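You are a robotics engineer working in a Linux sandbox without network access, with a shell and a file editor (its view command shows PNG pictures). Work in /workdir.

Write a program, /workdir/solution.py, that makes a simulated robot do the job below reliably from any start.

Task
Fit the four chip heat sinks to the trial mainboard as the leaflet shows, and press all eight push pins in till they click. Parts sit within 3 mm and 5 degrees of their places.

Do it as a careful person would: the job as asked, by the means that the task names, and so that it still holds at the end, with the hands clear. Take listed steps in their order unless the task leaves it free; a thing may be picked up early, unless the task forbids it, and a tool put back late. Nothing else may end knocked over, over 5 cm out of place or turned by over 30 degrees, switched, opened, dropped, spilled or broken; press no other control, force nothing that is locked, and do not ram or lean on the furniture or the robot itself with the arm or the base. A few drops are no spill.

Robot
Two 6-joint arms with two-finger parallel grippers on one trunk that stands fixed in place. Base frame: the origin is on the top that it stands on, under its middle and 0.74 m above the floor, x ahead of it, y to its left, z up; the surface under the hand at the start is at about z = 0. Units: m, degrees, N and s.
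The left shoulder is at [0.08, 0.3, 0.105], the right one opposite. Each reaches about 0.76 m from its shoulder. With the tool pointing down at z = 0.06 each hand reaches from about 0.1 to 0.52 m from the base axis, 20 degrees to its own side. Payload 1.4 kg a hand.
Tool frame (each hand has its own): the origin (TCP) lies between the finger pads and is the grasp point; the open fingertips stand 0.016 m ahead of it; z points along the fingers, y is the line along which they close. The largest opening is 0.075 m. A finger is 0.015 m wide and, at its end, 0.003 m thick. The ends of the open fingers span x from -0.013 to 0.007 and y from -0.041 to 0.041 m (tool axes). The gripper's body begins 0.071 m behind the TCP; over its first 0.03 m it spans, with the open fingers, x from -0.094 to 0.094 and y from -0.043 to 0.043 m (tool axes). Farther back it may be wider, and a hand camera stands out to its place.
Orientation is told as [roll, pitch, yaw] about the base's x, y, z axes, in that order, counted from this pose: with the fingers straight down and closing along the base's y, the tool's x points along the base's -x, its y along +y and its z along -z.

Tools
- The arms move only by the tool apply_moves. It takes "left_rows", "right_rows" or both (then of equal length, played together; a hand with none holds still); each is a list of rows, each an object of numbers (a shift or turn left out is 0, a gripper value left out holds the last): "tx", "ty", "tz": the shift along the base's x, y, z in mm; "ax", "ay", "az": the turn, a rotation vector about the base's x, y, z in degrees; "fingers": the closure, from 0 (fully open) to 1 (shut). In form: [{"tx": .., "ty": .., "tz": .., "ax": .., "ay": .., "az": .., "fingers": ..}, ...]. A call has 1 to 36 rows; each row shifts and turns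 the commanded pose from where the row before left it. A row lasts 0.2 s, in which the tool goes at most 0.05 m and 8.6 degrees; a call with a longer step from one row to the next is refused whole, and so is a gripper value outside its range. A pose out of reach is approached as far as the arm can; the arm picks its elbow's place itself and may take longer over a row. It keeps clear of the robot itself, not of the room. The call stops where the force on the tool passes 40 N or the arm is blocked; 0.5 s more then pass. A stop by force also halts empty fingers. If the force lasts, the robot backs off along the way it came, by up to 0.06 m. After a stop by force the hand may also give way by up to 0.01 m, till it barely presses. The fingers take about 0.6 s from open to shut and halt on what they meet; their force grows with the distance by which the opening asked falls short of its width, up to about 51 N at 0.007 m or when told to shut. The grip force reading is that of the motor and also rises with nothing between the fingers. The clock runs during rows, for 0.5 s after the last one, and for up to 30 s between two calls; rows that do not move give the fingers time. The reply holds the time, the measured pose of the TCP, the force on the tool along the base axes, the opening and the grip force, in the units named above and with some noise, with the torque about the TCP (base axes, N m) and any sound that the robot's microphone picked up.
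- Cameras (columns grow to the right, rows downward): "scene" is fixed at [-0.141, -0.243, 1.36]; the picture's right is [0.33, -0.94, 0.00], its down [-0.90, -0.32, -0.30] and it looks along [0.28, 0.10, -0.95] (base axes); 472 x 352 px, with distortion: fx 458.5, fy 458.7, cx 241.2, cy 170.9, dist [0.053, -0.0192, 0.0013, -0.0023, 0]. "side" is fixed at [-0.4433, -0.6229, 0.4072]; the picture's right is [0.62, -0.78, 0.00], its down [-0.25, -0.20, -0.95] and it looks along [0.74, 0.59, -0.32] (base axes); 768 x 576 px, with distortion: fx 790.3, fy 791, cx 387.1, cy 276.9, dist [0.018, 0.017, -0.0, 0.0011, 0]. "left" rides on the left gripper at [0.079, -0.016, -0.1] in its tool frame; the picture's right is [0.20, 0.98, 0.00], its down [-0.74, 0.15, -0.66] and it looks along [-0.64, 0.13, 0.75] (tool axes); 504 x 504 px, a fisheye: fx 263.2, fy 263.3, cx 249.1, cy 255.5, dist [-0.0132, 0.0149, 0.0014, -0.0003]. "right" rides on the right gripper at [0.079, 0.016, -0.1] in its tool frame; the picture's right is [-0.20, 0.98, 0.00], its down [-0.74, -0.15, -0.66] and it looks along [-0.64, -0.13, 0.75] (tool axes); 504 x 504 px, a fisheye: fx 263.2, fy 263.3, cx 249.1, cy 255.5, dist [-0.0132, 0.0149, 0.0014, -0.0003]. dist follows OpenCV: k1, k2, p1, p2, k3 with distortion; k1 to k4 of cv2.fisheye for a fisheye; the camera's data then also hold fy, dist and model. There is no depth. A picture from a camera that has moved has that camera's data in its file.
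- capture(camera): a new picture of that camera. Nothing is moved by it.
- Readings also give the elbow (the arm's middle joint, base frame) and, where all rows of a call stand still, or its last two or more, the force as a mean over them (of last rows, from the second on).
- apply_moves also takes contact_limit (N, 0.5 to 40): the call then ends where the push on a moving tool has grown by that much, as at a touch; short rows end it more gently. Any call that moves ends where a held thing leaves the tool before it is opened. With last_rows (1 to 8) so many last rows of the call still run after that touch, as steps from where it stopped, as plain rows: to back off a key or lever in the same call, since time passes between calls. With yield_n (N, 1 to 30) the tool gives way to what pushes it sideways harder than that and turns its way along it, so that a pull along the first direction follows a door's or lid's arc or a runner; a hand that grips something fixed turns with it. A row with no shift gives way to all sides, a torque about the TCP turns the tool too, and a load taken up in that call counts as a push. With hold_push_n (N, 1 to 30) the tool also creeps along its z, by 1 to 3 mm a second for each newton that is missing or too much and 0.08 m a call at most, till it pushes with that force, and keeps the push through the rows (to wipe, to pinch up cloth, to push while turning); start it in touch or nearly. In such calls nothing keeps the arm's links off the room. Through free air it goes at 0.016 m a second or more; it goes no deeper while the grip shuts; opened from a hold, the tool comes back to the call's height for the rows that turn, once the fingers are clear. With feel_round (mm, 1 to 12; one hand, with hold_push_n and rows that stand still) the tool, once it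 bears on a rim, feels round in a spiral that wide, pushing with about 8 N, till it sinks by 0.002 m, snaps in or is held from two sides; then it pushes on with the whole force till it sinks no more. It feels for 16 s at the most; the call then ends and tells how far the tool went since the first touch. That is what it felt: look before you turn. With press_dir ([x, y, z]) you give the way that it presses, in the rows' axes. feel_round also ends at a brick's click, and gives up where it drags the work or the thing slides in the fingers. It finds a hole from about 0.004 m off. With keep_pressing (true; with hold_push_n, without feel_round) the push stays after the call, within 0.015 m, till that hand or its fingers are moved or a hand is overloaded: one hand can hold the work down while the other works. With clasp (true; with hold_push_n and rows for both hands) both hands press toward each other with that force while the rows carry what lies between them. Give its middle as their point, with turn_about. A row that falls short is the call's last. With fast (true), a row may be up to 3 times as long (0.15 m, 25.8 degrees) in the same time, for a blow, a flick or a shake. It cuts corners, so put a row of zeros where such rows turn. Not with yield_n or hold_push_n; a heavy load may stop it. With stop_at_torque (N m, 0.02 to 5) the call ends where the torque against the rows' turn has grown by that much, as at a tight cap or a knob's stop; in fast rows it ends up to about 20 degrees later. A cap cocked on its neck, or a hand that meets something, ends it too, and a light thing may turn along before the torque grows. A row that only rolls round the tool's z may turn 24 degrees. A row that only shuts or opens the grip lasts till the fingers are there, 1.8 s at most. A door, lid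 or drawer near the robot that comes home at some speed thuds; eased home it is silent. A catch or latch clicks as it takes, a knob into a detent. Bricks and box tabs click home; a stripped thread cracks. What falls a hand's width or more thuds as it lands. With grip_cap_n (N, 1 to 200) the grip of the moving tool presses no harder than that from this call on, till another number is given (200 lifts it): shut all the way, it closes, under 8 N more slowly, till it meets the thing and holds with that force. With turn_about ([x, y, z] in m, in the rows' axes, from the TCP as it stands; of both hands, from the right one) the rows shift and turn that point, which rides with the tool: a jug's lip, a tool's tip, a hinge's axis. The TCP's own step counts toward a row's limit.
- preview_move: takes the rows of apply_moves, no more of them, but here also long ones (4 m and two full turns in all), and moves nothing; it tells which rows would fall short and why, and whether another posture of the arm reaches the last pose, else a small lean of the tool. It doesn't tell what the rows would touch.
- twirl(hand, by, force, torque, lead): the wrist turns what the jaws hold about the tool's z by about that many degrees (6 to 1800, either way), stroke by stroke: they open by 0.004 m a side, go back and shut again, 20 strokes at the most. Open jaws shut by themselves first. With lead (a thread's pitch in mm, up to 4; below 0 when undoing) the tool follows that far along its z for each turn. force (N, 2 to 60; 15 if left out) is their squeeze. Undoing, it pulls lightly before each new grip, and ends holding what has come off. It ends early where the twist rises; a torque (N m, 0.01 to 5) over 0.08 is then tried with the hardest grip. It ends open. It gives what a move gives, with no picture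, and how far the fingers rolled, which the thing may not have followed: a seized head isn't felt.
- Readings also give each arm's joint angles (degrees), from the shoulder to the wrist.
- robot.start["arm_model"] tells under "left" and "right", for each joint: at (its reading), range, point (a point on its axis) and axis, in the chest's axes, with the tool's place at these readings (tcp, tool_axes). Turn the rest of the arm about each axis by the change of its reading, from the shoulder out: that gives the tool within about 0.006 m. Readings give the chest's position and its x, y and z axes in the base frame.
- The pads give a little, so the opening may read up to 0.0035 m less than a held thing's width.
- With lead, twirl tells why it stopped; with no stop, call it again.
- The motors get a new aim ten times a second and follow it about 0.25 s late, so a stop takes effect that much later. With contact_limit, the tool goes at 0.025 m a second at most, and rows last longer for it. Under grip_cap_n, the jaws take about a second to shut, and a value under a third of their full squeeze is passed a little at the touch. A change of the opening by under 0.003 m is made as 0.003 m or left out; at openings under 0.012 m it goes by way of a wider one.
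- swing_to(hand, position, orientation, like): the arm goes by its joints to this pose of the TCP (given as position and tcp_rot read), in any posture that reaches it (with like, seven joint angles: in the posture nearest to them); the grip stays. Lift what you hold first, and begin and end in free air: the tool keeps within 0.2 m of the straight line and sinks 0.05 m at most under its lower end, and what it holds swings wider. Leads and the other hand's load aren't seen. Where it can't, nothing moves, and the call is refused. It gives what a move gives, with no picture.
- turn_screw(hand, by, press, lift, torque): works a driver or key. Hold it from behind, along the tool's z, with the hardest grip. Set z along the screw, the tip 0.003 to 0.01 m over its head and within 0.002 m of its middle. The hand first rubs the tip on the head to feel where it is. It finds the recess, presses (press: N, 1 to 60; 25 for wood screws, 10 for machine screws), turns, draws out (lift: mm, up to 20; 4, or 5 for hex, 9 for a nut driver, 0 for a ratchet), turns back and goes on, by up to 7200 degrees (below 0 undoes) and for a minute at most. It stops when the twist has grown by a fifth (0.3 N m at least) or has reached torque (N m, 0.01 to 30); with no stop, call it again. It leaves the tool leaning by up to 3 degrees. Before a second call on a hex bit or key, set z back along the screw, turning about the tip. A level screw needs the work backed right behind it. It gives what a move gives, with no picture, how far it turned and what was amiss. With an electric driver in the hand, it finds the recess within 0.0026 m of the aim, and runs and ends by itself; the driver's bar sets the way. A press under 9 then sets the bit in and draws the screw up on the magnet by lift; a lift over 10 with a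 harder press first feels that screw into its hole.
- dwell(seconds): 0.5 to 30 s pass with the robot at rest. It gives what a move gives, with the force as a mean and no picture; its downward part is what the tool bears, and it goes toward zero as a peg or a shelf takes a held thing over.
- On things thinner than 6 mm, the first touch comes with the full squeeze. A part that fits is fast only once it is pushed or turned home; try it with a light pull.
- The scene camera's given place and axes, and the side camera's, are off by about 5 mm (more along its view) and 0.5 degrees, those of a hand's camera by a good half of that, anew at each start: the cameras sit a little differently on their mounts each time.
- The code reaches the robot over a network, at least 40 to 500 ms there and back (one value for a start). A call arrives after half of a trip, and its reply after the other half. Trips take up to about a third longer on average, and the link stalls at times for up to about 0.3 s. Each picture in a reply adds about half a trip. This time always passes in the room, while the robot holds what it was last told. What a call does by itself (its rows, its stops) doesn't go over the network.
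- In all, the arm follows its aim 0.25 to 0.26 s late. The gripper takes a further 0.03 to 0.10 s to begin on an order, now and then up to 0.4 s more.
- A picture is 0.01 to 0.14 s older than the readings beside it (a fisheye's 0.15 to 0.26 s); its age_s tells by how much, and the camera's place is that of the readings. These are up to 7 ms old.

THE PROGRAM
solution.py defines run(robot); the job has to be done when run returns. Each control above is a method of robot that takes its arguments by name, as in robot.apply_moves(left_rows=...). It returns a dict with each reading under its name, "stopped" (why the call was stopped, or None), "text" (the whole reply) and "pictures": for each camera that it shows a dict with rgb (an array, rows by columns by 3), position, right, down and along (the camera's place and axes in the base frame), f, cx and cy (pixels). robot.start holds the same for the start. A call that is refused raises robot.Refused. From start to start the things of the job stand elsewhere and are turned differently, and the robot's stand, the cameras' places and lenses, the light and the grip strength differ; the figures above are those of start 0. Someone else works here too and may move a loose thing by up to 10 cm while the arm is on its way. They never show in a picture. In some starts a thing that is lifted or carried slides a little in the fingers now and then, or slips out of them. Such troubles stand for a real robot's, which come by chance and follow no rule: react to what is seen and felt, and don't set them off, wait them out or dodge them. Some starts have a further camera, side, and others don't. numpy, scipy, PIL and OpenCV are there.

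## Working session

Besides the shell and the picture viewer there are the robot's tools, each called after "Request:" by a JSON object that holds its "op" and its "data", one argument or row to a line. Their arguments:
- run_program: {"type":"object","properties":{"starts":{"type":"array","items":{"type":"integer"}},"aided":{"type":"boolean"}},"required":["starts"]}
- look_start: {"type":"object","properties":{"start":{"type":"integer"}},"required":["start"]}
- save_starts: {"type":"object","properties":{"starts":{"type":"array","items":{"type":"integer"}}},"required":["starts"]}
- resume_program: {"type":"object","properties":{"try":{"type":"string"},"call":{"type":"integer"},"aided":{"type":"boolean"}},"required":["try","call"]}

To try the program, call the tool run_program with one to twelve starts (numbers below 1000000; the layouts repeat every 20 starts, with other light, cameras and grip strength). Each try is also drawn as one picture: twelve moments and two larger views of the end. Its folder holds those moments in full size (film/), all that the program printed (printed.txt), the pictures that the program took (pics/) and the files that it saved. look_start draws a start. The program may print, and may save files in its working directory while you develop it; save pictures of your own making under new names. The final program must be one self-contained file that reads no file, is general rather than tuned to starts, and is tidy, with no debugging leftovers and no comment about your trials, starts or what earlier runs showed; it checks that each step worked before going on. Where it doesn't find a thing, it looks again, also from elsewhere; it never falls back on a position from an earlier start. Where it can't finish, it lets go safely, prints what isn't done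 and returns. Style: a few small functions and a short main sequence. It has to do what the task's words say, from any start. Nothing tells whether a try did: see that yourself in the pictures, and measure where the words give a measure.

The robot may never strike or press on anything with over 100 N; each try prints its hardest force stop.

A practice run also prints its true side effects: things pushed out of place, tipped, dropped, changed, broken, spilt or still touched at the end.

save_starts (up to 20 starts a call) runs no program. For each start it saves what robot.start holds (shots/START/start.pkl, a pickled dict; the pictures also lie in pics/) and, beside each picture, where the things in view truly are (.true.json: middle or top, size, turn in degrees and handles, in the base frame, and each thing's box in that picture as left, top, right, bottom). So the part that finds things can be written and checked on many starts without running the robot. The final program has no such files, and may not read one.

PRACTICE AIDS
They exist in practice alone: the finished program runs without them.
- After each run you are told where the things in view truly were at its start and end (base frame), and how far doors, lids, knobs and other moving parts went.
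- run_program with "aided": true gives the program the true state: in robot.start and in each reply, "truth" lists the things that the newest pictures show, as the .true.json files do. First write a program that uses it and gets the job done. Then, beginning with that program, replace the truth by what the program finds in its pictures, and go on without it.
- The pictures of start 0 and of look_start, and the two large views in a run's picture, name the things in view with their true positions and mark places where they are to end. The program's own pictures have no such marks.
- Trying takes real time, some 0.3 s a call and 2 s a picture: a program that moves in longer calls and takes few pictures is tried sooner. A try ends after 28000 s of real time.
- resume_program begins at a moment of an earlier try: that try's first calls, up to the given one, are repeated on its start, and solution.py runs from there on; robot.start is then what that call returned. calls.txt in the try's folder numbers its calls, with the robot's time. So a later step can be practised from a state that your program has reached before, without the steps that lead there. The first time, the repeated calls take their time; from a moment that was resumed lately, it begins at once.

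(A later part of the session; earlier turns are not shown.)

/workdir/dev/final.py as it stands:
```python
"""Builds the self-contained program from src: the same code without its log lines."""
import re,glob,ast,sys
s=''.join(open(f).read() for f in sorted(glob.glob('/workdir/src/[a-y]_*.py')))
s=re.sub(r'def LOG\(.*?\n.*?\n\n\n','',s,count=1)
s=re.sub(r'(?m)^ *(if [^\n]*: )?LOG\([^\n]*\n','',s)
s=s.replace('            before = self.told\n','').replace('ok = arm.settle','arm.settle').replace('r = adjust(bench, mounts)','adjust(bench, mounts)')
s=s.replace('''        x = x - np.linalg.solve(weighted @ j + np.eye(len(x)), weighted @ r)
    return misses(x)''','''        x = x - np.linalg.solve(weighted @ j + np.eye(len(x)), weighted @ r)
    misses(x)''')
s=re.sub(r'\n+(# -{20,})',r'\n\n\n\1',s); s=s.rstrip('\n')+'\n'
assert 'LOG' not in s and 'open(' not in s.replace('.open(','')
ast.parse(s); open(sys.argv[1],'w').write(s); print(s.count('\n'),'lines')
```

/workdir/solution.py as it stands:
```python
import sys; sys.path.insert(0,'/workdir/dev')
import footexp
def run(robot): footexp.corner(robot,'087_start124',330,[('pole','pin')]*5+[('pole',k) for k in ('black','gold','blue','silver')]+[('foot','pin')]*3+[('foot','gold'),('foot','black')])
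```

```bash
cd /workdir && cat src/d_arm.py src/e_bench.py
```

```text
# ---------------------------------------------------------------- arms

JOINTS = [0, 1, 3, 4, 5, 6]
BACKLASH = np.array([0.15, 0.03, 0.02, 0.02, 0.08, 0.05]) * DEG
SAG = np.array([0, 0.045, 0.16, 0.16, 0.4, 0]) * DEG
LEAD = np.array([[-0.2, -0.85, -0.6, -0.25, -0.4, -0.35], [0.2, 0.25, 0.5, 0.5, 0.3, 0.3]]) * DEG
SCATTER = np.array([0.1, 0.16, 0.2, 0.16, 0.14, 0.15]) * DEG
GIVE = 1 / np.array([80, 80, 80, 10, 10, 10]) + SAG  # of the joints, per newton metre
JOINT_SETS = grid(*[[0, 1]] * 6)
STILL, ROW = [{"tx": 0.0}], {"tx": MM, "ty": MM, "tz": MM, "ax": DEG, "ay": DEG, "az": DEG}


def row_of(step):
    return dict(zip(ROW, (step / list(ROW.values())).tolist()))


class Arm:
    """One arm. Its q are the true angles of the links, which differ from those of the motors."""

    def __init__(self, robot, hand):
        model, chest = robot.start["arm_model"][hand], np.array(robot.start["chest position"])
        self.robot, self.hand = robot, hand
        self.side = 1 if hand == "left" else -1
        self.zero = np.radians(model["at"])[JOINTS]
        self.limits = np.radians(model["range"])[JOINTS].T
        self.pivots = np.array(model["point"])[JOINTS] + chest
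        self.axes = unit(np.array(model["axis"])[JOINTS])
        self.zero_tool = frame(model["tcp"] + chest, model["tool_axes"])
        self.load, self.clicks, self.aim_known, self.casts = None, 0, True, []
        self.errors = np.zeros(24)  # six each: joint offsets, joint sag, camera mount, base
        self.lead, self.slack, self.motors = LEAD.copy(), np.zeros(6), self.zero
        self.read(robot.start)
        self.aim = self.told
        self.given_mount = inv(self.told) @ camera_pose(robot.start["pictures"][hand])

    def chain(self, q):
        """The tool's pose, its Jacobian and the places of the joints."""
        m, pivots, axes = self.base, [], []
        turns = shift(self.pivots) @ spin((q - self.zero)[..., None] * self.axes) @ shift(-self.pivots)
        for k in range(6):
            m = m @ turns[..., k, :, :]
            pivots.append(m[..., :3, :3] @ self.pivots[k] + m[..., :3, 3])
            axes.append(m[..., :3, :3] @ self.axes[k])
        m, pivots, axes = m @ self.zero_tool, np.stack(pivots, -2), np.stack(axes, -2)
        jacobian = np.concatenate([np.cross(axes, m[..., None, :3, 3] - pivots), axes], -1)
        return m, np.swapaxes(jacobian, -1, -2), pivots

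    def solve(self, goal, near=None):
        """Joint angles for tool poses; NaN where there are none."""
        q = np.zeros(goal.shape[:-2] + (6,)) + (self.zero if near is None else near)
        if near is None:
            out = goal[..., :3, 3] - self.pivots[0]
            q[..., 0] = self.axes[0, 2] * np.arctan2(out[..., 1], out[..., 0])
        for _ in range(18):
            tool, j, _ = self.chain(q)
            miss, jt = between(tool, goal), np.swapaxes(j, -1, -2)
            if norm(miss).max() < 1e-6:
                break
            step = np.linalg.solve(jt @ j + 1e-5 * np.eye(6), jt @ miss[..., None])[..., 0]
            q += step / np.maximum(1, np.abs(step).max(-1, keepdims=True) / 0.5)
        return np.where(norm(miss)[..., None] < 1e-4, q, np.nan)

    def bend(self, q):
        """By how much the links stand off their motors: fixed offsets and the sag under their weight."""
        tool, j, p = self.chain(q)
        centres = np.stack([(p[..., 1, :] + p[..., 2, :]) / 2, (p[..., 2, :] + p[..., 3, :]) / 2, p[..., 4, :],
                            (tool @ [-0.044, 0, -0.09, 1])[..., :3]], -2)
        weights = 9.81 * np.array([1, 1, 0.45, 0.9]) * (np.arange(6)[:, None] <= [1, 2, 3, 5])
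        levers = weights @ centres - weights.sum(1)[:, None] * p
        torque = j[..., 4, :] * levers[..., 0] - j[..., 3, :] * levers[..., 1]
        return self.errors[:6] + (SAG + self.errors[6:12]) * torque

    def margin(self, q):
        """How far the joints stay from their stops, which come the earlier the more a link stands off its motor."""
        margins = np.minimum(q - self.limits[0], self.limits[1] - q) - np.abs(self.errors[:6])
        return np.nan_to_num(margins.min(-1), nan=-1)

    @property
    def q(self):
        return self.motors - self.slack + self.bend(self.motors)

    @property
    def tool(self):
        return self.chain(self.q)[0]

    @property
    def mount(self):
        return self.given_mount @ twist(self.errors[12:18])

    @property
    def base(self):
        return shift(self.pivots[0]) @ twist(self.errors[18:]) @ shift(-self.pivots[0])

    def body(self, gap):
        """Points all over the gripper and its camera, in the tool frame."""
        return all_over(hand_parts(gap) + [self.mount[:3, 3] + grid(*[[-0.016, 0.016]] * 3)])

    def laden(self):
        """The same for the gripper as it stands, with what it holds."""
        held = all_over(carry(self.load.held, self.load.parts)) if self.load else np.zeros((0, 3))
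        return np.vstack([self.body(self.gap), held])

    def read(self, reply):
        turn = Rotation.from_euler("xyz", reply[self.hand + "_tcp_rot"], degrees=True)
        self.told = shift(reply[self.hand + "_position"]) @ spin(turn.as_rotvec()) @ DOWN
        rounded = np.radians(reply[self.hand + "_joint angles"])[JOINTS]
        motors = self.solve(self.base @ self.told, rounded)
        motors = motors if np.abs(motors - rounded).max() < DEG else rounded
        self.slack = np.clip(self.slack + motors - self.motors, -BACKLASH, BACKLASH)
        self.motors, self.gap, self.reply = motors, reply[self.hand + "_finger_gap"], reply

    def play(self, rows, **options):
        """Plays the rows and keeps track of the commanded pose; tells whether all went through."""
        for k in range(0, len(rows), 36):
            self.read(self.robot.apply_moves(**{self.hand + "_rows": rows[k:k + 36]}, **options))
            self.clicks += "snap" in self.reply["text"] or "click" in self.reply["text"].partition("heard:")[2]
            short = re.search(r"out of reach.*?row (\d+)", self.reply["text"])
            for row in rows[k:k + (int(short[1]) - 1 if short else 36)]:
                self.aim = nudged(self.aim, np.array([row.get(key, 0) * size for key, size in ROW.items()]))
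            if self.reply["stopped"] or (not options and norm((self.aim - self.told)[:3, 3]) > 0.05):
                self.aim, short = self.told, True
            if short:
                self.aim_known = False
                return False
        return True

    def aims_for(self, path, lead):
        """The motors' angles along a path, and the poses to command for them, beginning with the present one."""
        aims = path - self.bend(path - self.errors[:6]) + lead
        return aims, np.concatenate([[self.aim], inv(self.base) @ self.chain(np.clip(aims, *self.limits))[0]])

    def may_reach(self, above, goal, spare):
        """Asks whether the robot, keeping clear of itself, would go from that posture down to the pose and round it."""
        q = self.solve(shift(spare * (np.array([X, Y, -X, -Y]) - Z)) @ goal, above)
        if np.isnan(q).any():
            return False
        poses = self.aims_for(np.vstack([np.linspace(self.q, above, 12)[1:], q]), self.lead.mean(0))[1]
        reply = self.robot.preview_move(**{self.hand + "_rows": list(map(row_of, between(poses[:-1], poses[1:])))})
        short = reply.get(self.hand + " hand would fall short", "").partition("(")[0]
        return not any(str(row) in short for row in range(11, 16))

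    def back_out(self):
        """Goes up by a way that the robot allows, where it finds the arm too near its own body."""
        for way in unit(grid([0, 1, -1], [0, 1, -1], [1])):
            if self.play([row_of(np.r_[0.045 * way, 0, 0, 0])] + STILL, contact_limit=20):
                return

    def follow(self, path, rest=2, **options):
        """Moves through joint angles, aiming ahead of each joint by what its friction will hold back."""
        path = np.vstack([self.q, path])
        moves = np.diff(path, axis=0)
        ways = np.sign(moves) * (np.abs(moves) > 1e-6) * (np.ptp(path, axis=0) > 0.03 * DEG)
        lead = np.where(ways == 0, self.lead.mean(0) + self.slack,
                        np.where(ways > 0, self.lead[1] + BACKLASH, self.lead[0] - BACKLASH))
        aims, poses = self.aims_for(path[1:], lead)
        rows = []
        for step in between(poses[:-1], poses[1:]):
            n = int(max(norm(step[:3]) / (48 * MM), norm(step[3:]) / (8.4 * DEG))) + 1
            rows += [row_of(step / n)] * n
        before, done = self.motors, self.play(rows + STILL * rest, **options)
        for k in np.flatnonzero((self.aim_known and not options) & (ways[-1] * (self.motors - before) > 0.25 * DEG)):
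            way = int(ways[-1, k] > 0)
            self.lead[way, k] += 0.2 * np.clip(aims[-1, k] - self.motors[k] - self.lead[way, k], -0.4 * DEG, 0.4 * DEG)
        self.lead = np.clip(self.lead, LEAD - 0.4 * DEG, LEAD + 0.4 * DEG)
        return done

    def anchor(self):
        """A stop, or a move that the robot cuts short, shifts its aim; a move by the joints sets it anew."""
        turn = Rotation.from_matrix((self.aim @ DOWN)[:3, :3]).as_euler("xyz", degrees=True)
        with suppress(self.robot.Refused):
            before = self.told
            self.read(self.robot.swing_to(hand=self.hand, position=self.aim[:3, 3].tolist(), orientation=turn.tolist(),
                                          like=self.reply[self.hand + "_joint angles"]))
            if norm(between(before, self.told)[:3]) > 1.5 * MM: LOG("anchor", self.aim_known, between(before, self.told) / np.repeat([MM, DEG], 3))
            self.aim_known = True

    def glide(self, goal, pace=8 * MM, **options):
        """Moves the tool along a straight line."""
        step = between(self.tool, goal)
        n = int(max(norm(step[:3]) / pace, norm(step[3:]) / (3 * DEG))) + 1
        path = self.solve(nudged(self.tool, np.linspace(step / n, step, n)), self.q)
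        if self.margin(path).min() < -0.5 * DEG or not (self.follow(path, **options) or options):
            raise Trouble(f"the {self.hand} arm cannot go straight there")

    def rise(self, height):
        """Lifts the tool straight up to a height, or as far as the joints allow."""
        lift = height - self.tool[2, 3]
        lifts = np.linspace(0, lift, int(abs(lift) / (8 * MM)) + 2)[1:]
        path = self.solve(shift(np.outer(lifts, Z)) @ self.tool, self.q)
        path = path[np.cumprod(self.margin(path) > -0.5 * DEG) > 0]
        if lift > 0 and len(path):
            self.follow(path)

    def jacobian(self, q, point):
        tool, j, _ = self.chain(q)
        return np.vstack([j[:3] + np.cross(j[3:].T, tool[:3, :3] @ point).T, j[3:]])

    def settle(self, goal, point=TIP * Z, within=0.45 * MM, tries=8):
        """Brings a point of the tool exactly over its place, moving as few joints as will do."""
        owed, weights = np.zeros(6), np.array([1, 1, 0.3, 0.025, 0.025, 0.025])
        for _ in range(tries):
            miss = between(self.tool @ shift(point), goal @ shift(point)) * weights
            if norm(miss[:3]) < within and norm(miss[3:]) < 1.5 * within:
                return True
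            j = weights[:, None] * self.jacobian(self.q, point) * JOINT_SETS[:, None]
            steps = np.linalg.pinv(j) @ miss
            cost = norm((j @ steps[..., None])[..., 0] - miss) ** 2 + 0.5 * ((j * SCATTER) ** 2).sum((1, 2))
            step = steps[1 + cost[1:].argmin()]
            aim = self.q + step + 0.5 * owed * (owed * step > 1e-9)
            if not self.follow([aim]):
                raise Trouble(f"the {self.hand} arm was stopped while lining up")
            owed = np.clip(aim - self.q, -0.5 * DEG, 0.5 * DEG)
        return False

    def press(self, goal, point, force):
        """Aims each soft joint so far beyond the pose that a point of the tool presses straight down."""
        q = self.solve(goal, self.q)
        if np.isnan(q).any():
            raise Trouble(f"the {self.hand} arm cannot press there")
        self.follow([q - force * GIVE * self.jacobian(q, point)[2]], contact_limit=25)

    def off(self, goal, point=TIP * Z):
        """Where a point of the tool stands, counted from its place at the goal."""
        return carry(self.tool, [point])[0] - carry(goal, [point])[0]

    def holds(self):
        return bool(self.load) and self.gap > 1.5 * MM

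    def grip(self, gap, force=200):
        self.play([{"fingers": float(np.clip(1 - gap / 0.075, 0, 1))}] + STILL, grip_cap_n=force)

    def look(self):
        view = View(self.robot.capture(camera=self.hand)["pictures"][self.hand], self.casts, self.tool @ self.mount)
        view.gap, view.arm, view.motors, view.slack = self.gap, self, self.motors, self.slack
        return view


def hide_fingers(view):
    tool = view.place @ inv(view.arm.mount)
    for part in hand_parts(view.gap):
        view.hide(carry(tool, part + 0.7 * MM * np.sign(part - part.mean(0))))
    return view


# ---------------------------------------------------------------- the bench

CELL, CORNER, CELLS = MM, np.array([-0.1, -0.8]), (880, 1600)
GROUND = np.c_[CORNER + CELL * grid(*map(np.arange, CELLS)), np.zeros(np.prod(CELLS))].reshape(CELLS + (3,))
WIDTHS = np.array([1, 2, 4, 10]) * MM
SHELF = np.array([0.5, 0.41])  # x and z of its lower front edge, at their least
PLATE = np.array([0.078, 0.204, 0.005])  # under each arm
POLE = (0, 0.05, 0.068), (-0.012, 0.048, 1)  # x, radius and height of the foot and the mast between the arms
LOW, TALL = 0.03, 0.09  # the height that is allowed for small things of unknown shape; that of a carton
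RANDOM = np.random.default_rng(0)
PARKED = np.array([-75, 0, 88, 75, 90, 0]) * DEG


def cell(points):
    return np.clip(np.rint((points[..., :2] - CORNER) / CELL).astype(int), 0, np.array(CELLS) - 1)


def at(chart, points):
    return chart[tuple(np.moveaxis(cell(points), -1, 0))]


def disc(radius):
    return cv2.getStructuringElement(cv2.MORPH_ELLIPSE, (2 * round(radius / CELL) + 1,) * 2)


def depth_in(mask):
    return cv2.distanceTransform(mask.astype(np.uint8), cv2.DIST_L2, 5) * CELL


def grown(mask, radius):
    return depth_in(~mask) <= radius


def opened(mask, radius):
    return grown(depth_in(mask) > radius, radius)


def blurred(chart, cells):
    return cv2.GaussianBlur(chart.astype(np.float32), (0, 0), cells)


def paint(bodies):
    """The chart of the heights of convex bodies."""
    chart = np.zeros(CELLS, np.float32)
    for body in sorted(bodies, key=lambda body: body[:, 2].max()):
        cv2.fillConvexPoly(chart, cv2.convexHull(cell(body)[:, ::-1].astype(np.int32)), float(body[:, 2].max()))
    return chart


def from_above(view, height):
    """The colour of every cell at some height, and its distance from the camera (9 where it is hidden)."""
    coarse = np.s_[2::5, 2::5]
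    points = GROUND[coarse] + np.broadcast_to(height, CELLS)[coarse][..., None] * Z
    uv, distance = (cv2.resize(chart.astype(np.float32), CELLS[::-1])
                    for chart in (view.project(points), norm(points - view.place[:3, 3])))
    return view.sample(uv) + 1, np.where(view.sample(uv, view.open), distance, 9)


def is_green(rgb):
    r, g, b = np.moveaxis(rgb, -1, 0)
    return (g > 1.25 * r) & (g > 1.12 * b)


def is_brown(rgb):
    r, g, b = np.moveaxis(rgb, -1, 0)
    return (r > 1.1 * g) & (g > 1.15 * b)


class Bench:
    """The robot's arms and what it knows of the table."""

    def __init__(self, robot):
        self.robot = robot
        self.arms = [Arm(robot, hand) for hand in ("left", "right")]
        self.board, self.rough_board, self.last_place = None, None, None
        self.things, self.sightings, self.failed = [], [], []
        self.bare, self.brown, self.rack = (np.zeros(CELLS, kind) for kind in (bool, int, np.float32))
        self.relief = np.clip(2.7 * (GROUND[..., 0] - 0.45), 0.095, 0.3)

    def overview(self):
        view = View(self.robot.capture(camera="scene")["pictures"]["scene"], [])
        self.note_ground(view, 8 * MM)
        return view

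    def note_ground(self, view, doubt=2 * MM):
        rgb, distance = from_above(view, 0)
        self.bare |= depth_in(is_mat(rgb) & (distance < 2 * view.place[2, 3])) > doubt
        rgb, distance = from_above(view, TALL)
        self.brown += np.where(is_brown(rgb), 1, -1) * (distance < 2)

    def draw_relief(self):
        """Heights of what stands about: low things, cartons, and the leaflet that leans back from its foot."""
        fixed = paint(carry(self.board, board_parts())) + self.rack
        self.bare |= grown(paint(self.bodies()) > 0, np.where(self.relief > TALL, 0.003, 0.007))
        labels = ndimage.label(self.bare | grown(fixed > 0, 0.012))[0]
        taken = opened(labels != np.bincount(labels[self.bare]).argmax(), 0.004)
        large = ndimage.binary_dilation(opened(taken, 0.05), iterations=36, mask=taken)
        depth = np.arange(CELLS[0])[:, None]
        behind = depth - np.maximum.accumulate(depth * ~(large & (GROUND[..., 0] > self.board[0, 3])))
        self.relief = np.clip(2.8 * CELL * behind, LOW, 0.3) * taken + fixed
        cartons = grown(opened(self.brown > 0, 0.04), 0.045)
        self.relief[large & (cartons | (GROUND[..., 0] < self.board[0, 3] + 0.04))] = TALL + 5 * MM
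        for arm in self.arms:
            self.relief[paint([box(arm.pivots[0], 1.15 * PLATE)]) > 0] = 0
        self.relief = np.maximum(self.relief, paint([box(arm.pivots[0] * [1, 1, 0], PLATE) for arm in self.arms]))

    def missing(self):
        kinds = [thing.kind for thing in self.things]
        return [kind for kind in ["pin", *SINKS] if kinds.count(kind) < (8 if kind == "pin" else 1)]

    def loose(self, kind):
        return [thing for thing in self.things if thing.kind == kind and not thing.fitted]

    def bodies(self, but=None):
        return [part for thing in self.things if thing is not but for part in carry(thing.place, thing.parts)]

    def heights(self, arm, but=None, widths=WIDTHS, other_q=PARKED):
        """Charts of how high the arm has to stay, one for each width of room at its sides."""
        chart = np.maximum(paint(self.bodies(but)), self.relief, dtype=np.float32)
        tool, _, pivots = self.other(arm).chain(other_q)
        links = cell(np.vstack([pivots, carry(tool, [-0.094 * X, 0.09 * X])]))[:, ::-1].astype(np.int32)
        cv2.polylines(chart, [links], False, 0.5, round(0.13 / CELL))
        for x, radius, height in POLE:
            cv2.circle(chart, cell(x * X)[::-1].tolist(), round(radius / CELL), height, -1)
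        return {width: cv2.dilate(chart, disc(width)) for width in widths}

    def other(self, arm):
        return self.arms[arm is self.arms[0]]

    def route(self, arm, goal):
        """A way through free air to the joint angles, bent till it has room enough."""
        heights = self.heights(arm, None, WIDTHS[-1:], self.other(arm).q)
        charts = {width: np.maximum(chart, 0.026) for width, chart in heights.items()}
        body = arm.laden()
        ends = np.array([arm.q, goal])
        end_rooms, end_places = headroom(arm, ends, body, charts)[0], arm.chain(ends)[0][:, :3, 3]
        for attempt in range(300):
            if attempt % 60 == 0:
                ways = np.linspace(arm.q, goal, 5) + bends(8) * np.linspace(0, attempt / 60, 8)[:, None, None]
            routes = np.concatenate([np.linspace(ways[:, k], ways[:, k + 1], 12, axis=1) for k in range(4)], 1)
            gone = norm(arm.chain(routes)[0][..., None, :3, 3] - end_places)
            lack = np.minimum(0.025, (end_rooms + 0.15 * gone).min(-1)) - headroom(arm, routes, body, charts)[0]
            best = (np.maximum(0, lack).mean(1) + MM * norm(np.diff(ways, axis=1)).sum(1)).argmin()
            stops = ways[best]
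            if lack[best].max() < (4 + 3 * (attempt // 60)) * MM:
                break
            ways = np.vstack([stops[None], stops + bends(8)])
        else:
            raise Trouble(f"the {arm.hand} arm finds no free way")
        route = np.vstack([np.linspace(a, b, int(norm(b - a) / (7 * DEG)) + 2)[1:] for a, b in zip(stops, stops[1:])])
        return np.vstack([route[:-1], 0.3 * route[-2] + 0.7 * goal, goal])

    def travel(self, arm, goal):
        for _ in range(3):
            if arm.follow(self.route(arm, goal)):
                return arm.anchor()
            LOG("cut short")
            if arm.reply["stopped"]:
                break
            arm.back_out()
        raise Trouble(f"the {arm.hand} arm was stopped on its way")

    def park(self, arm, turned=1.0):
        goal = PARKED * [turned, 1, 1, 1, 1, 1]
        if np.abs(arm.q - goal).max() > 3 * DEG:
            self.travel(arm, goal)

    def postures(self, arm, near=None):
        """Many free postures with the hand low over the table."""
        low, high = np.radians([[-120, -25, 25, 10, 55, -110], [120, 65, 125, 79, 125, 110]])
        q = RANDOM.uniform(low, high, (20000, 6)) if near is None else RANDOM.normal(near, 15 * DEG, (5000, 6))
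        tool = arm.chain(q)[0]
        q = q[(tool[:, 2, 3] > 0.06) & (tool[:, 2, 3] < 0.2) & (tool[:, 2, 2] < -0.7) & (tool[:, 0, 3] > 0.05)]
        return q[headroom(arm, q, arm.laden(), self.heights(arm, None, WIDTHS[-1:]))[0] > 0.025]

    def free_room(self):
        """A chart of how far the table is bare round each cell."""
        return depth_in(self.bare & (np.maximum(self.relief, paint(self.bodies())) == 0))

    def hidden(self, points, cameras):
        """Whether the rack or a carton stands between points on the table and the cameras."""
        rays = cameras[..., :3, 3] - points
        low, high = (points + rays * height / rays[..., 2:] for height in (0.015, TALL - 0.01))
        return (at(self.rack, low) > points[..., 2] + 0.01) | (at(self.relief, high) > TALL)

    def viewpoints(self, arm, points, near=None):
        """Free postures, and for each the camera's distance from those of the points that it sees well."""
        q = self.postures(arm, near)
        cameras = arm.chain(q)[0] @ arm.mount
        rays = carry(inv(cameras), points)
        seen = (unit(rays) @ [0, -0.42, 0.91] > 0.82) & (unit(rays)[..., 1] < -0.12)
        steep = unit(cameras[:, None, :3, 3] - points)[..., 2] > 0.6
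        return q, np.where(seen & steep & ~self.hidden(points, cameras[:, None]), norm(rays), 9.0)


def distance_to(points, a, b):
    """How near the points come to the line from a to b."""
    points, line = points - a[..., None, :], (b - a)[..., None, :]
    along = np.clip((points * line).sum(-1) / (line * line).sum(-1), 0, 1)
    return norm(points - along[..., None] * line).min(-1)


def own_room(arm, points, pivots):
    """How near the points come to the middle of the arm's foot or of its upper arm."""
    foot = arm.pivots[0] * [1, 1, 0.5]
    return np.minimum(distance_to(points, foot - 0.07 * Y, foot + 0.07 * Y),
                      distance_to(points, pivots[..., 1, :], pivots[..., 2, :]))


def headroom(arm, q, body, charts):
    """For each of the charts, how far the points of the body, carried by the tool, stay above everything."""
    tool, _, pivots = arm.chain(np.nan_to_num(q))
    points = np.concatenate([carry(tool, body), pivots[..., 4:5, :] + grid(*[[-0.03, 0.03]] * 3)], -2)
    cells, spare = tuple(np.moveaxis(cell(points), -1, 0)), np.r_[np.maximum(0, 0.3 * (TIP - body[:, 2])), np.ones(8)]
    rooms = [(points[..., 2] - chart[cells] - np.minimum(spare, width)).min(-1) for width, chart in charts.items()]
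    rooms = np.minimum(rooms, (own_room(arm, points[..., :-8:2, :], pivots) - 0.008) / 2)
    limits = np.minimum((SHELF - pivots[..., 3:5, ::2]).max(-1).min(-1) - 0.05, arm.margin(q) - DEG)
    return np.where(limits > 0, rooms, np.minimum(rooms, 0) + limits - 0.03)


def bends(count):
    """Random changes to the three inner stops of a way."""
    where = RANDOM.uniform(-0.5, 1, (count, 5, 1)).clip(0) * np.array([0, 1, 1, 1, 0])[:, None]
    size = RANDOM.uniform(0.2, 1, (count, 1, 1))
    return where * size * np.radians(RANDOM.normal([0, -8, 0, 0, 0, 0], [12, 20, 25, 20, 12, 15], (count, 1, 6)))


def in_turn(start, postures):
    """The postures, each followed by the nearest one left."""
    postures = list(postures)
    while postures:
        start = postures.pop(np.argmin([np.abs(q - start).max() for q in postures]))
        yield start
```

```bash
cd /workdir && python dev/final.py solution.py && cp solution.py dev/final_v4.py && rm -rf dev/src_v4 && cp -r src dev/src_v4 && wc -l solution.py && awk 'length>120' solution.py && python dev/unused.py solution.py && grep -n -E "LOG|open\(|pickle|imwrite|imread" solution.py
```

```text
1872 lines
1872 solution.py
unused def run
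board_edges unused {'view', 'place'}
finger_edges unused {'place'}
```

```bash
cd /workdir && cat src/h_handle.py
```

```text
# ---------------------------------------------------------------- planning grasps

NO, POOR, FAIR, GOOD = -99.0, -3.0, 2.0, 2.7  # marks for the room and reach that a move has
Way = namedtuple("Way", "mark thing arm grasp gap above")


def approach(arm, poses, body, charts, lift):
    """Postures at least that far above the tool poses, and marks for the room on the way straight down."""
    q, marks = arm.solve(poses), np.full(len(poses), NO)
    can = arm.margin(q) > DEG
    if can.any():
        room, margin = headroom(arm, q[can], body, charts), arm.margin(q[can])
        cramp = np.maximum(0, 0.055 - own_room(arm, carry(poses[can], body), arm.chain(q[can])[2]))
        strain = 3 * np.maximum(0, np.abs(q[can, 2] - 88 * DEG) - 38 * DEG) + 40 * cramp
        lifts = np.maximum(np.clip(0.016 - room[-1], 0.03, 0.12), np.broadcast_to(lift, len(poses))[can])
        q[can] = arm.solve(shift(np.outer(lifts, Z)) @ poses[can], q[can])
        free = (room[0] > -5 * MM) & (headroom(arm, q[can], body, charts)[-1] > 0.01)
        ease = [1, 1, 0.7, 0.4] @ np.clip(1.5 + room / MM, 0, 1) + np.minimum(0, room[0] / MM + 1.5)
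        marks[can] = np.where(free, ease + 6 * np.minimum(margin, arm.margin(q[can])).clip(0, 0.1) - strain, NO)
    return q, marks


def lift_for(thing, places, charts):
    """How far the part has to rise from each place to be clear of all round it."""
    points = carry(places, all_over(thing.parts))
    return (at(charts[WIDTHS[-1]], points) - points[..., 2]).max(-1) + 0.014


def alike(poses, pose, distance, angle):
    return norm(between(poses, pose) / np.repeat([distance, angle], 3)) < 1


def best_of(bench, ways):
    """The best of the ways that the robot allows; one that it barely allows is marked down."""
    best, barred = Way(NO, *[None] * 5), []
    for way in sorted(ways, key=lambda way: -way.mark):
        arm, goal = way.arm, way.thing.rest(way.thing.place) @ way.grasp
        if way.mark < max(POOR, best.mark):
            break
        if any(other is arm and alike(pose, goal, 3 * MM, 5 * DEG) for other, pose in barred):
            continue
        bench.park(bench.other(arm))
        if abs(arm.gap - way.gap) > 6 * MM:
            arm.grip(way.gap)
        if arm.may_reach(way.above, goal, 5.5 * MM):
            return way
        if best.mark < POOR and arm.may_reach(way.above, goal, 1.5 * MM):
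            best = way._replace(mark=max(POOR, way.mark - 1.5))
        barred.append((arm, goal))
        LOG("  barred", way.mark)
    return best


class Planner:
    """Weighs ways to take one part."""

    def __init__(self, bench, thing, makeshift=False):
        self.thing, self.failed = thing, bench.failed
        self.grasps, self.gaps, self.marks = thing.makeshift_grasps() if makeshift else thing.grasps()
        self.charts = {arm: bench.heights(arm, None if makeshift else thing) for arm in bench.arms}

    def holds(self, arm, place):
        """For each of the part's grasps at that place, the posture above it and a mark."""
        poses, charts = place @ self.grasps, self.charts[arm]
        above, marks = np.zeros((len(poses), 6)), self.marks + NO
        for gap in np.unique(self.gaps) if norm(place[:3, 3] - arm.pivots[0]) < 0.7 else []:
            same, lift = self.gaps == gap, lift_for(self.thing, place, charts)
            above[same], room = approach(arm, poses[same], arm.body(gap), charts, lift)
            marks[same] += room - NO
        for failed in self.failed:
            marks -= 0.3 * np.maximum(0, marks - POOR) * alike(poses, failed, 20 * MM, 25 * DEG)
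        return above, marks

    def ways(self, onward=None, place=None):
        """The ways to take the part; onward marks, for each arm and grasp, how the job can go on from it."""
        ways = []
        for arm in self.charts:
            above, first = self.holds(arm, self.thing.rest(self.thing.place if place is None else place))
            second = onward[arm] if onward else first
            marks = 0.9 * np.minimum(first, second) + 0.1 * np.maximum(first, second)
            ways += [Way(marks[k], self.thing, arm, self.grasps[k], self.gaps[k], above[k])
                     for k in np.flatnonzero(marks > 3 * POOR)]
        return ways


def places_for(bench, arm, thing, places, gap):
    """For each of the places of a held part, the posture above it and a mark."""
    charts = bench.heights(arm)
    return approach(arm, places @ inv(thing.held), arm.body(gap), charts, lift_for(thing, places, charts))


def free_spots(bench, thing):
    """Places on the bare table with room for the part, those that both arms reach easily first."""
    room = bench.free_room()
    spots = grid(np.arange(0.1, 0.45, 0.035), np.arange(-0.42, 0.43, 0.035), [0])
    needed = norm(np.vstack(thing.parts)[:, :2]).max() + (0.038 if thing.kind == "pin" else 0.013)
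    spots = spots[at(room, spots) > needed]
    near, far = np.sort([norm(spots - arm.pivots[0]) for arm in bench.arms], 0)
    cost = np.maximum(far, 0.38) - 0.3 * at(room, spots).clip(0, 0.08) + (near < 0.22) - 2 * norm(spots).clip(0, 0.19)
    return spots[np.argsort(cost)]


# ---------------------------------------------------------------- handling

RELEASE = 9 * MM
NUDGES = np.c_[[0, 1.3, -1.3, 0, 0, 2.4, -2.4], [0, 0, 0, 1.2, -1.2, 0, 0], [0] * 7] * MM  # round a missed hole


def spot_again(thing, view):
    """Fits a part near where it is thought to be, and tells whether it is there."""
    expected, play, fits = thing.place, thing.play * [1, 1, 0.2, 0.3, 0.3, 1], []
    search(thing, [view], nudged(expected, RANDOM.normal(0, play * [1, 1, 1, 1, 1, 0.5], (1500, 6))), play)
    for thing.place in (thing.place, expected):
        share = refine(thing, [view], thing.play * [1, 1, 0.3, 0.2, 0.2, 1], (5, 3, 2, 2))
        fits.append((share, contrast(thing, [view], thing.place[None])[0], thing.place))
    share, score, place = max(fits, key=lambda found: found[0] + 0.35 * found[1])
    LOG("  spot", share, score, between(expected, place) / np.repeat([MM, DEG], 3))
    there = share > 0.45 and share + 0.35 * score > 0.62
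    thing.place = place if there else expected
    return there


def board_in(bench, view):
    """The correction of the board's pose for the arm in the posture in which it took the view."""
    load = view.arm.load
    for part in bench.bodies() + (list(carry(view.arm.tool @ load.held, load.parts)) if load else []):
        view.hide(part)
    seen, share, _ = fit_camera([view], board_edges, bench.board, (3 * MM, 0.5 * DEG), (10, 5, 3, 2))
    LOG("  board", share, between(bench.board, view.place @ seen) / np.repeat([MM, DEG], 3))
    return view.place @ seen @ inv(bench.board) if share > 0.3 else np.eye(4)


def come_down(arm, goal, clear):
    """Lines the tool up that far above the pose, and lowers it gently; tells how far it stays above."""
    over = shift(clear * Z) @ goal
    arm.glide(over)
    arm.settle(over)
    for beyond in (1.3 * MM, 3.3 * MM, 5.3 * MM):
        arm.glide(shift(-beyond * Z) @ goal, 3 * MM, contact_limit=25)
        LOG("  down", arm.off(goal) / MM, arm.reply[arm.hand + "_force"])
        if arm.off(goal)[2] < 1.4 * MM:
            break
    return arm.off(goal)[2]


def aim_at(bench, arm, place, clear):
    """Holds the part that far over a place on the board and looks; gives the tool's pose for that place."""
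    goal = place @ inv(arm.load.held)
    arm.glide(shift(clear * Z) @ goal)
    return board_in(bench, hide_fingers(arm.look())) @ goal


def measure(arm, edges, guesses, spread, reaches, doubt):
    """Finds how the part sits in the fingers, from several guesses; doubt holds against far changes."""
    view, tool, before, fits = hide_fingers(arm.look()), arm.tool, arm.load.held, []
    for guess in guesses:
        x, share, _ = fit([view], edges, lambda x: tool @ nudged(guess, x), spread, reaches)
        change = norm(between(before, nudged(guess, x)) / spread)
        fits.append((share - doubt * min(change, 5), share, nudged(guess, x)))
    _, share, held = max(fits, key=lambda found: found[0])
    LOG("  in hand", share, between(before, held) / np.repeat([MM, DEG], 3))
    if share < 0.45:
        raise Trouble(f"the {arm.load.kind} part is not seen well in the fingers")
    arm.load.held = held


def go_up(arm, above):
    """Lifts the tool straight up to the height of that posture."""
    arm.rise(arm.chain(above)[0][2, 3])


def check_hold(arm):
    if not arm.holds():
        raise Trouble(f"the {arm.hand} hand does not hold the {arm.load.kind} part")


def carry_to(bench, arm, posture):
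    bench.travel(arm, posture)
    check_hold(arm)


def outlooks(bench, arm, thing, above):
    """Two postures from which to look at the part; the first is the one above it, unless a wall hides it there."""
    points = thing.place[:3, 3] + grid([-5, 5], [-5, 5], [0]) * MM
    q, distance = bench.viewpoints(arm, points, above)
    hidden = bench.hidden(points, arm.chain(above)[0] @ arm.mount).any()
    q, costs = np.vstack([q, above]), np.r_[norm(q - above) + 5 * distance.max(1), 9 * hidden]
    eyes = (arm.chain(q)[0] @ arm.mount)[:, :3, 3]
    return q[costs.argmin()], q[(costs + 9 * (norm(eyes - eyes[costs.argmin()]) < 0.04)).argmin()]


def look_at(bench, arm, thing, above):
    """Tells whether the part is where it was; if so, the arm ends in the posture above it."""
    for stop in outlooks(bench, arm, thing, above):
        bench.travel(arm, stop)
        view = hide_fingers(arm.look())
        if head_up(thing.place):
            thing.place = board_in(bench, view) @ thing.place
        if head_up(thing.place) or spot_again(thing, view):
            if (stop != above).any():
                bench.travel(arm, above)
            return True
    return False


def pick(bench, way):
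    _, thing, arm, grasp, gap, above = way
    LOG("pick", thing.kind, arm.hand, np.abs(thing.grasps()[0] - grasp).sum((1, 2)).argmin(), way.mark, thing.place[:3, 3] / MM)
    bench.park(bench.other(arm))
    arm.grip(gap)
    there = look_at(bench, arm, thing, above)
    place, bench.last_place = thing.rest(thing.place), thing.place[:3, 3]
    bench.things.remove(thing)
    bench.failed.append(place @ grasp)
    if not there:
        raise Trouble(f"the {thing.kind} part is no longer where it was")
    if thing.kind == "pin" and gap > POINT + HEAD and inv(grasp)[0, 3] > 2 * MM:  # down beside a wall, then up to it
        arm.glide(shift(8 * MM * Z) @ place @ grasp)
        grasp = grasp @ shift((inv(grasp)[0, 3] - 1.5 * MM) * X)
    if come_down(arm, shift((thing.kind != "pin") * MM * Z) @ place @ grasp, 8 * MM) > 3.5 * MM:
        raise Trouble(f"the fingers do not get down round the {thing.kind} part")
    arm.grip(0)
    arm.load, thing.held = thing, inv(arm.tool) @ place
    thing.held[1, 3] = inv(grasp)[1, 3]
    go_up(arm, above)
    LOG("  held", arm.gap, thing.held[:3, 3] / MM)
    check_hold(arm)
    bench.failed.pop()


def let_go(bench, arm, above, opening=RELEASE):
    arm.follow([arm.q], rest=1)
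    thing, arm.load = arm.load, None
    thing.place = arm.tool @ thing.held
    bench.things.append(thing)
    arm.grip(arm.gap + opening)
    go_up(arm, above)


def set_down(bench, arm, onward=None):
    """Lays the held part on the table, at a free place from which it can be taken well."""
    thing = arm.load
    planner, spots = Planner(bench, thing), free_spots(bench, thing)[:60]
    sunk = min(0, carry(thing.lying() @ inv(thing.held), arm.body(arm.gap + RELEASE))[:, 2].min())
    headings = spin(np.outer(np.arange(0, 360, 30) * DEG, Z))
    places = (shift(spots - sunk * Z)[:, None] @ headings).reshape(-1, 4, 4) @ thing.lying()
    above, marks = places_for(bench, arm, thing, places, arm.gap + RELEASE)
    order = np.argsort(np.arange(len(places)) // 12 * 0.1 + RANDOM.random(len(places)) - marks.clip(max=GOOD))[:20]
    best, hope = (NO / 2, -1), min(GOOD, max(m.max() for m in onward.values())) if onward else GOOD
    for k in order[marks[order] > NO / 2]:
        again = max([way.mark for way in planner.ways(onward, places[k])] + [-10 - 10 * abs(places[k, 1, 3])])
        best = max(best, (min(marks[k], again), k))
        if best[0] >= hope:
            break
    k = best[1]
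    if k < 0:
        raise Trouble(f"there is no place to lay the {thing.kind} part down")
    LOG("set down", best[0], places[k, :3, 3] / MM)
    carry_to(bench, arm, above[k])
    if come_down(arm, places[k] @ inv(thing.held), 6 * MM) > 6 * MM and thing.kind != "pin":
        bench.relief[grown(paint(carry(places[k], thing.parts)) > 0, 0.01)] = LOW
        raise Trouble(f"something is in the way of the {thing.kind} part")
    let_go(bench, arm, above[k])


def find_laid(bench):
    """Looks for the part that was last laid down, when it may have toppled or turned."""
    bench.last_place = bench.things.pop().place[:3, 3]
    find_again(bench)


def pull_out(bench, things):
    """Takes one of the parts out of its corner and lays it in the open."""
    way = best_of(bench, [way for thing in things for way in Planner(bench, thing, makeshift=True).ways()])
    if way.mark < POOR:
        bench.things = [thing for thing in bench.things if thing not in things]
        bench.last_place = things[0].place[:3, 3]
        raise Trouble(f"the {things[0].kind} part cannot be taken where it lies")
    pick(bench, way)
    set_down(bench, way.arm)
    find_laid(bench)


def fetch(bench, kind, onward):
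    """Takes up a part of that kind in a grasp that suits the next step, laying it elsewhere first if need be."""
    hope = min(FAIR, max(marks.max() for marks in onward.values()))
    for relays in range(3):
        planners = [Planner(bench, thing) for thing in bench.loose(kind)]
        way = best_of(bench, [way for planner in planners for way in planner.ways(onward)])
        if way.mark > hope - 0.4 or relays == 2 or not planners:
            break
        relay = best_of(bench, [way for planner in planners for way in planner.ways()])
        if relay.mark >= max(POOR, way.mark + 0.4):
            pick(bench, relay)
            set_down(bench, relay.arm, onward)
        elif way.mark < POOR:
            pull_out(bench, bench.loose(kind))
        else:
            break
    if way.mark < POOR:
        raise Trouble(f"no {kind} part is in sight that can be taken as it is needed")
    pick(bench, way)
    if np.abs(way.arm.gap + 1.5 * MM - way.thing.widths).min() > 3 * MM:
        raise Trouble(f"the {kind} part sits askew in the fingers")
    return way.arm


# ---------------------------------------------------------------- sinks

def measure_sink(arm):
    spread, slid = np.r_[1.5 * MM, 0.3 * MM, 1.2 * MM, 0.5 * DEG, 1.2 * DEG, 0.5 * DEG], [-3 * MM, 0, 3 * MM]
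    far, near = grid(slid, [0], slid, [0], [-7 * DEG, 0, 7 * DEG], [0]), RANDOM.normal(0, spread, (30, 6))
    measure(arm, arm.load.edges, nudged(arm.load.held, np.vstack([far, near])), spread, (4, 3, 2, 2), 0.035)


def check_seat(bench, arm, sink, seat):
    """Looks whether the sink lies flat between its guides."""
    view = hide_fingers(arm.look())
    shown, sink.place = view.open.copy(), seat
    correction = board_in(bench, view)
    view.open, sink.place = shown, correction @ seat
    share = refine(sink, [view], np.r_[[2 * MM] * 3, 0.3 * DEG, 0.3 * DEG, 3 * DEG], (5, 4, 3, 2, 2))
    sink.place = inv(correction) @ sink.place
    miss = between(seat, sink.place)
    LOG("  seated", share, miss / np.repeat([MM, DEG], 3))
    if share > 0.48 and norm(miss[:3]) < 2.1 * MM and norm(miss[3:]) < 3 * DEG:
        sink.place, sink.fitted = seat, True


def seat_sink(bench, arm, seats):
    """Lowers the held sink between its guides."""
    sink = arm.load
    above, marks = places_for(bench, arm, sink, seats, arm.gap + RELEASE)
    seat, above = seats[marks.argmax()], above[marks.argmax()]
    LOG("seat", marks)
    if marks.max() < POOR:
        raise Trouble(f"the {arm.hand} arm cannot reach the {sink.kind} sink's seat")
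    carry_to(bench, arm, above)
    for nudge in 0.7 * NUDGES[[0, 0, 0, 1, 2, 3, 4]]:
        measure_sink(arm)
        point = sink.held[:3, 3]
        goal = shift(nudge) @ aim_at(bench, arm, seat, 11 * MM)
        ok = arm.settle(shift(8 * MM * Z) @ goal, point)
        LOG("  lined", ok, arm.off(goal, point) / MM)
        arm.settle(goal, point, tries=1)
        arm.press(goal, point, 6)
        LOG("  lowered", arm.off(goal, point) / MM, arm.reply[arm.hand + "_force"])
        if arm.off(goal, point)[2] < 1.5 * MM:
            let_go(bench, arm, above)
            return check_seat(bench, arm, sink, seat)
        go_up(arm, above)
        check_hold(arm)
    raise Trouble(f"the {sink.kind} sink does not go down between its guides")


def fit_sink(bench, kind):
    """Brings a sink onto its chip, unless it is there already."""
    for _ in range(4):
        for sink in bench.loose(kind):
            seats, planner = bench.board @ sink.seat @ spin(np.outer([0, np.pi], Z)), Planner(bench, sink)
            onward = {arm: np.max([planner.holds(arm, seat)[1] for seat in seats], 0) for arm in bench.arms}
            seat_sink(bench, fetch(bench, kind, onward), seats)
    if kind in bench.missing() or bench.loose(kind):
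        raise Trouble(f"the {kind} sink is not on its chip")
```

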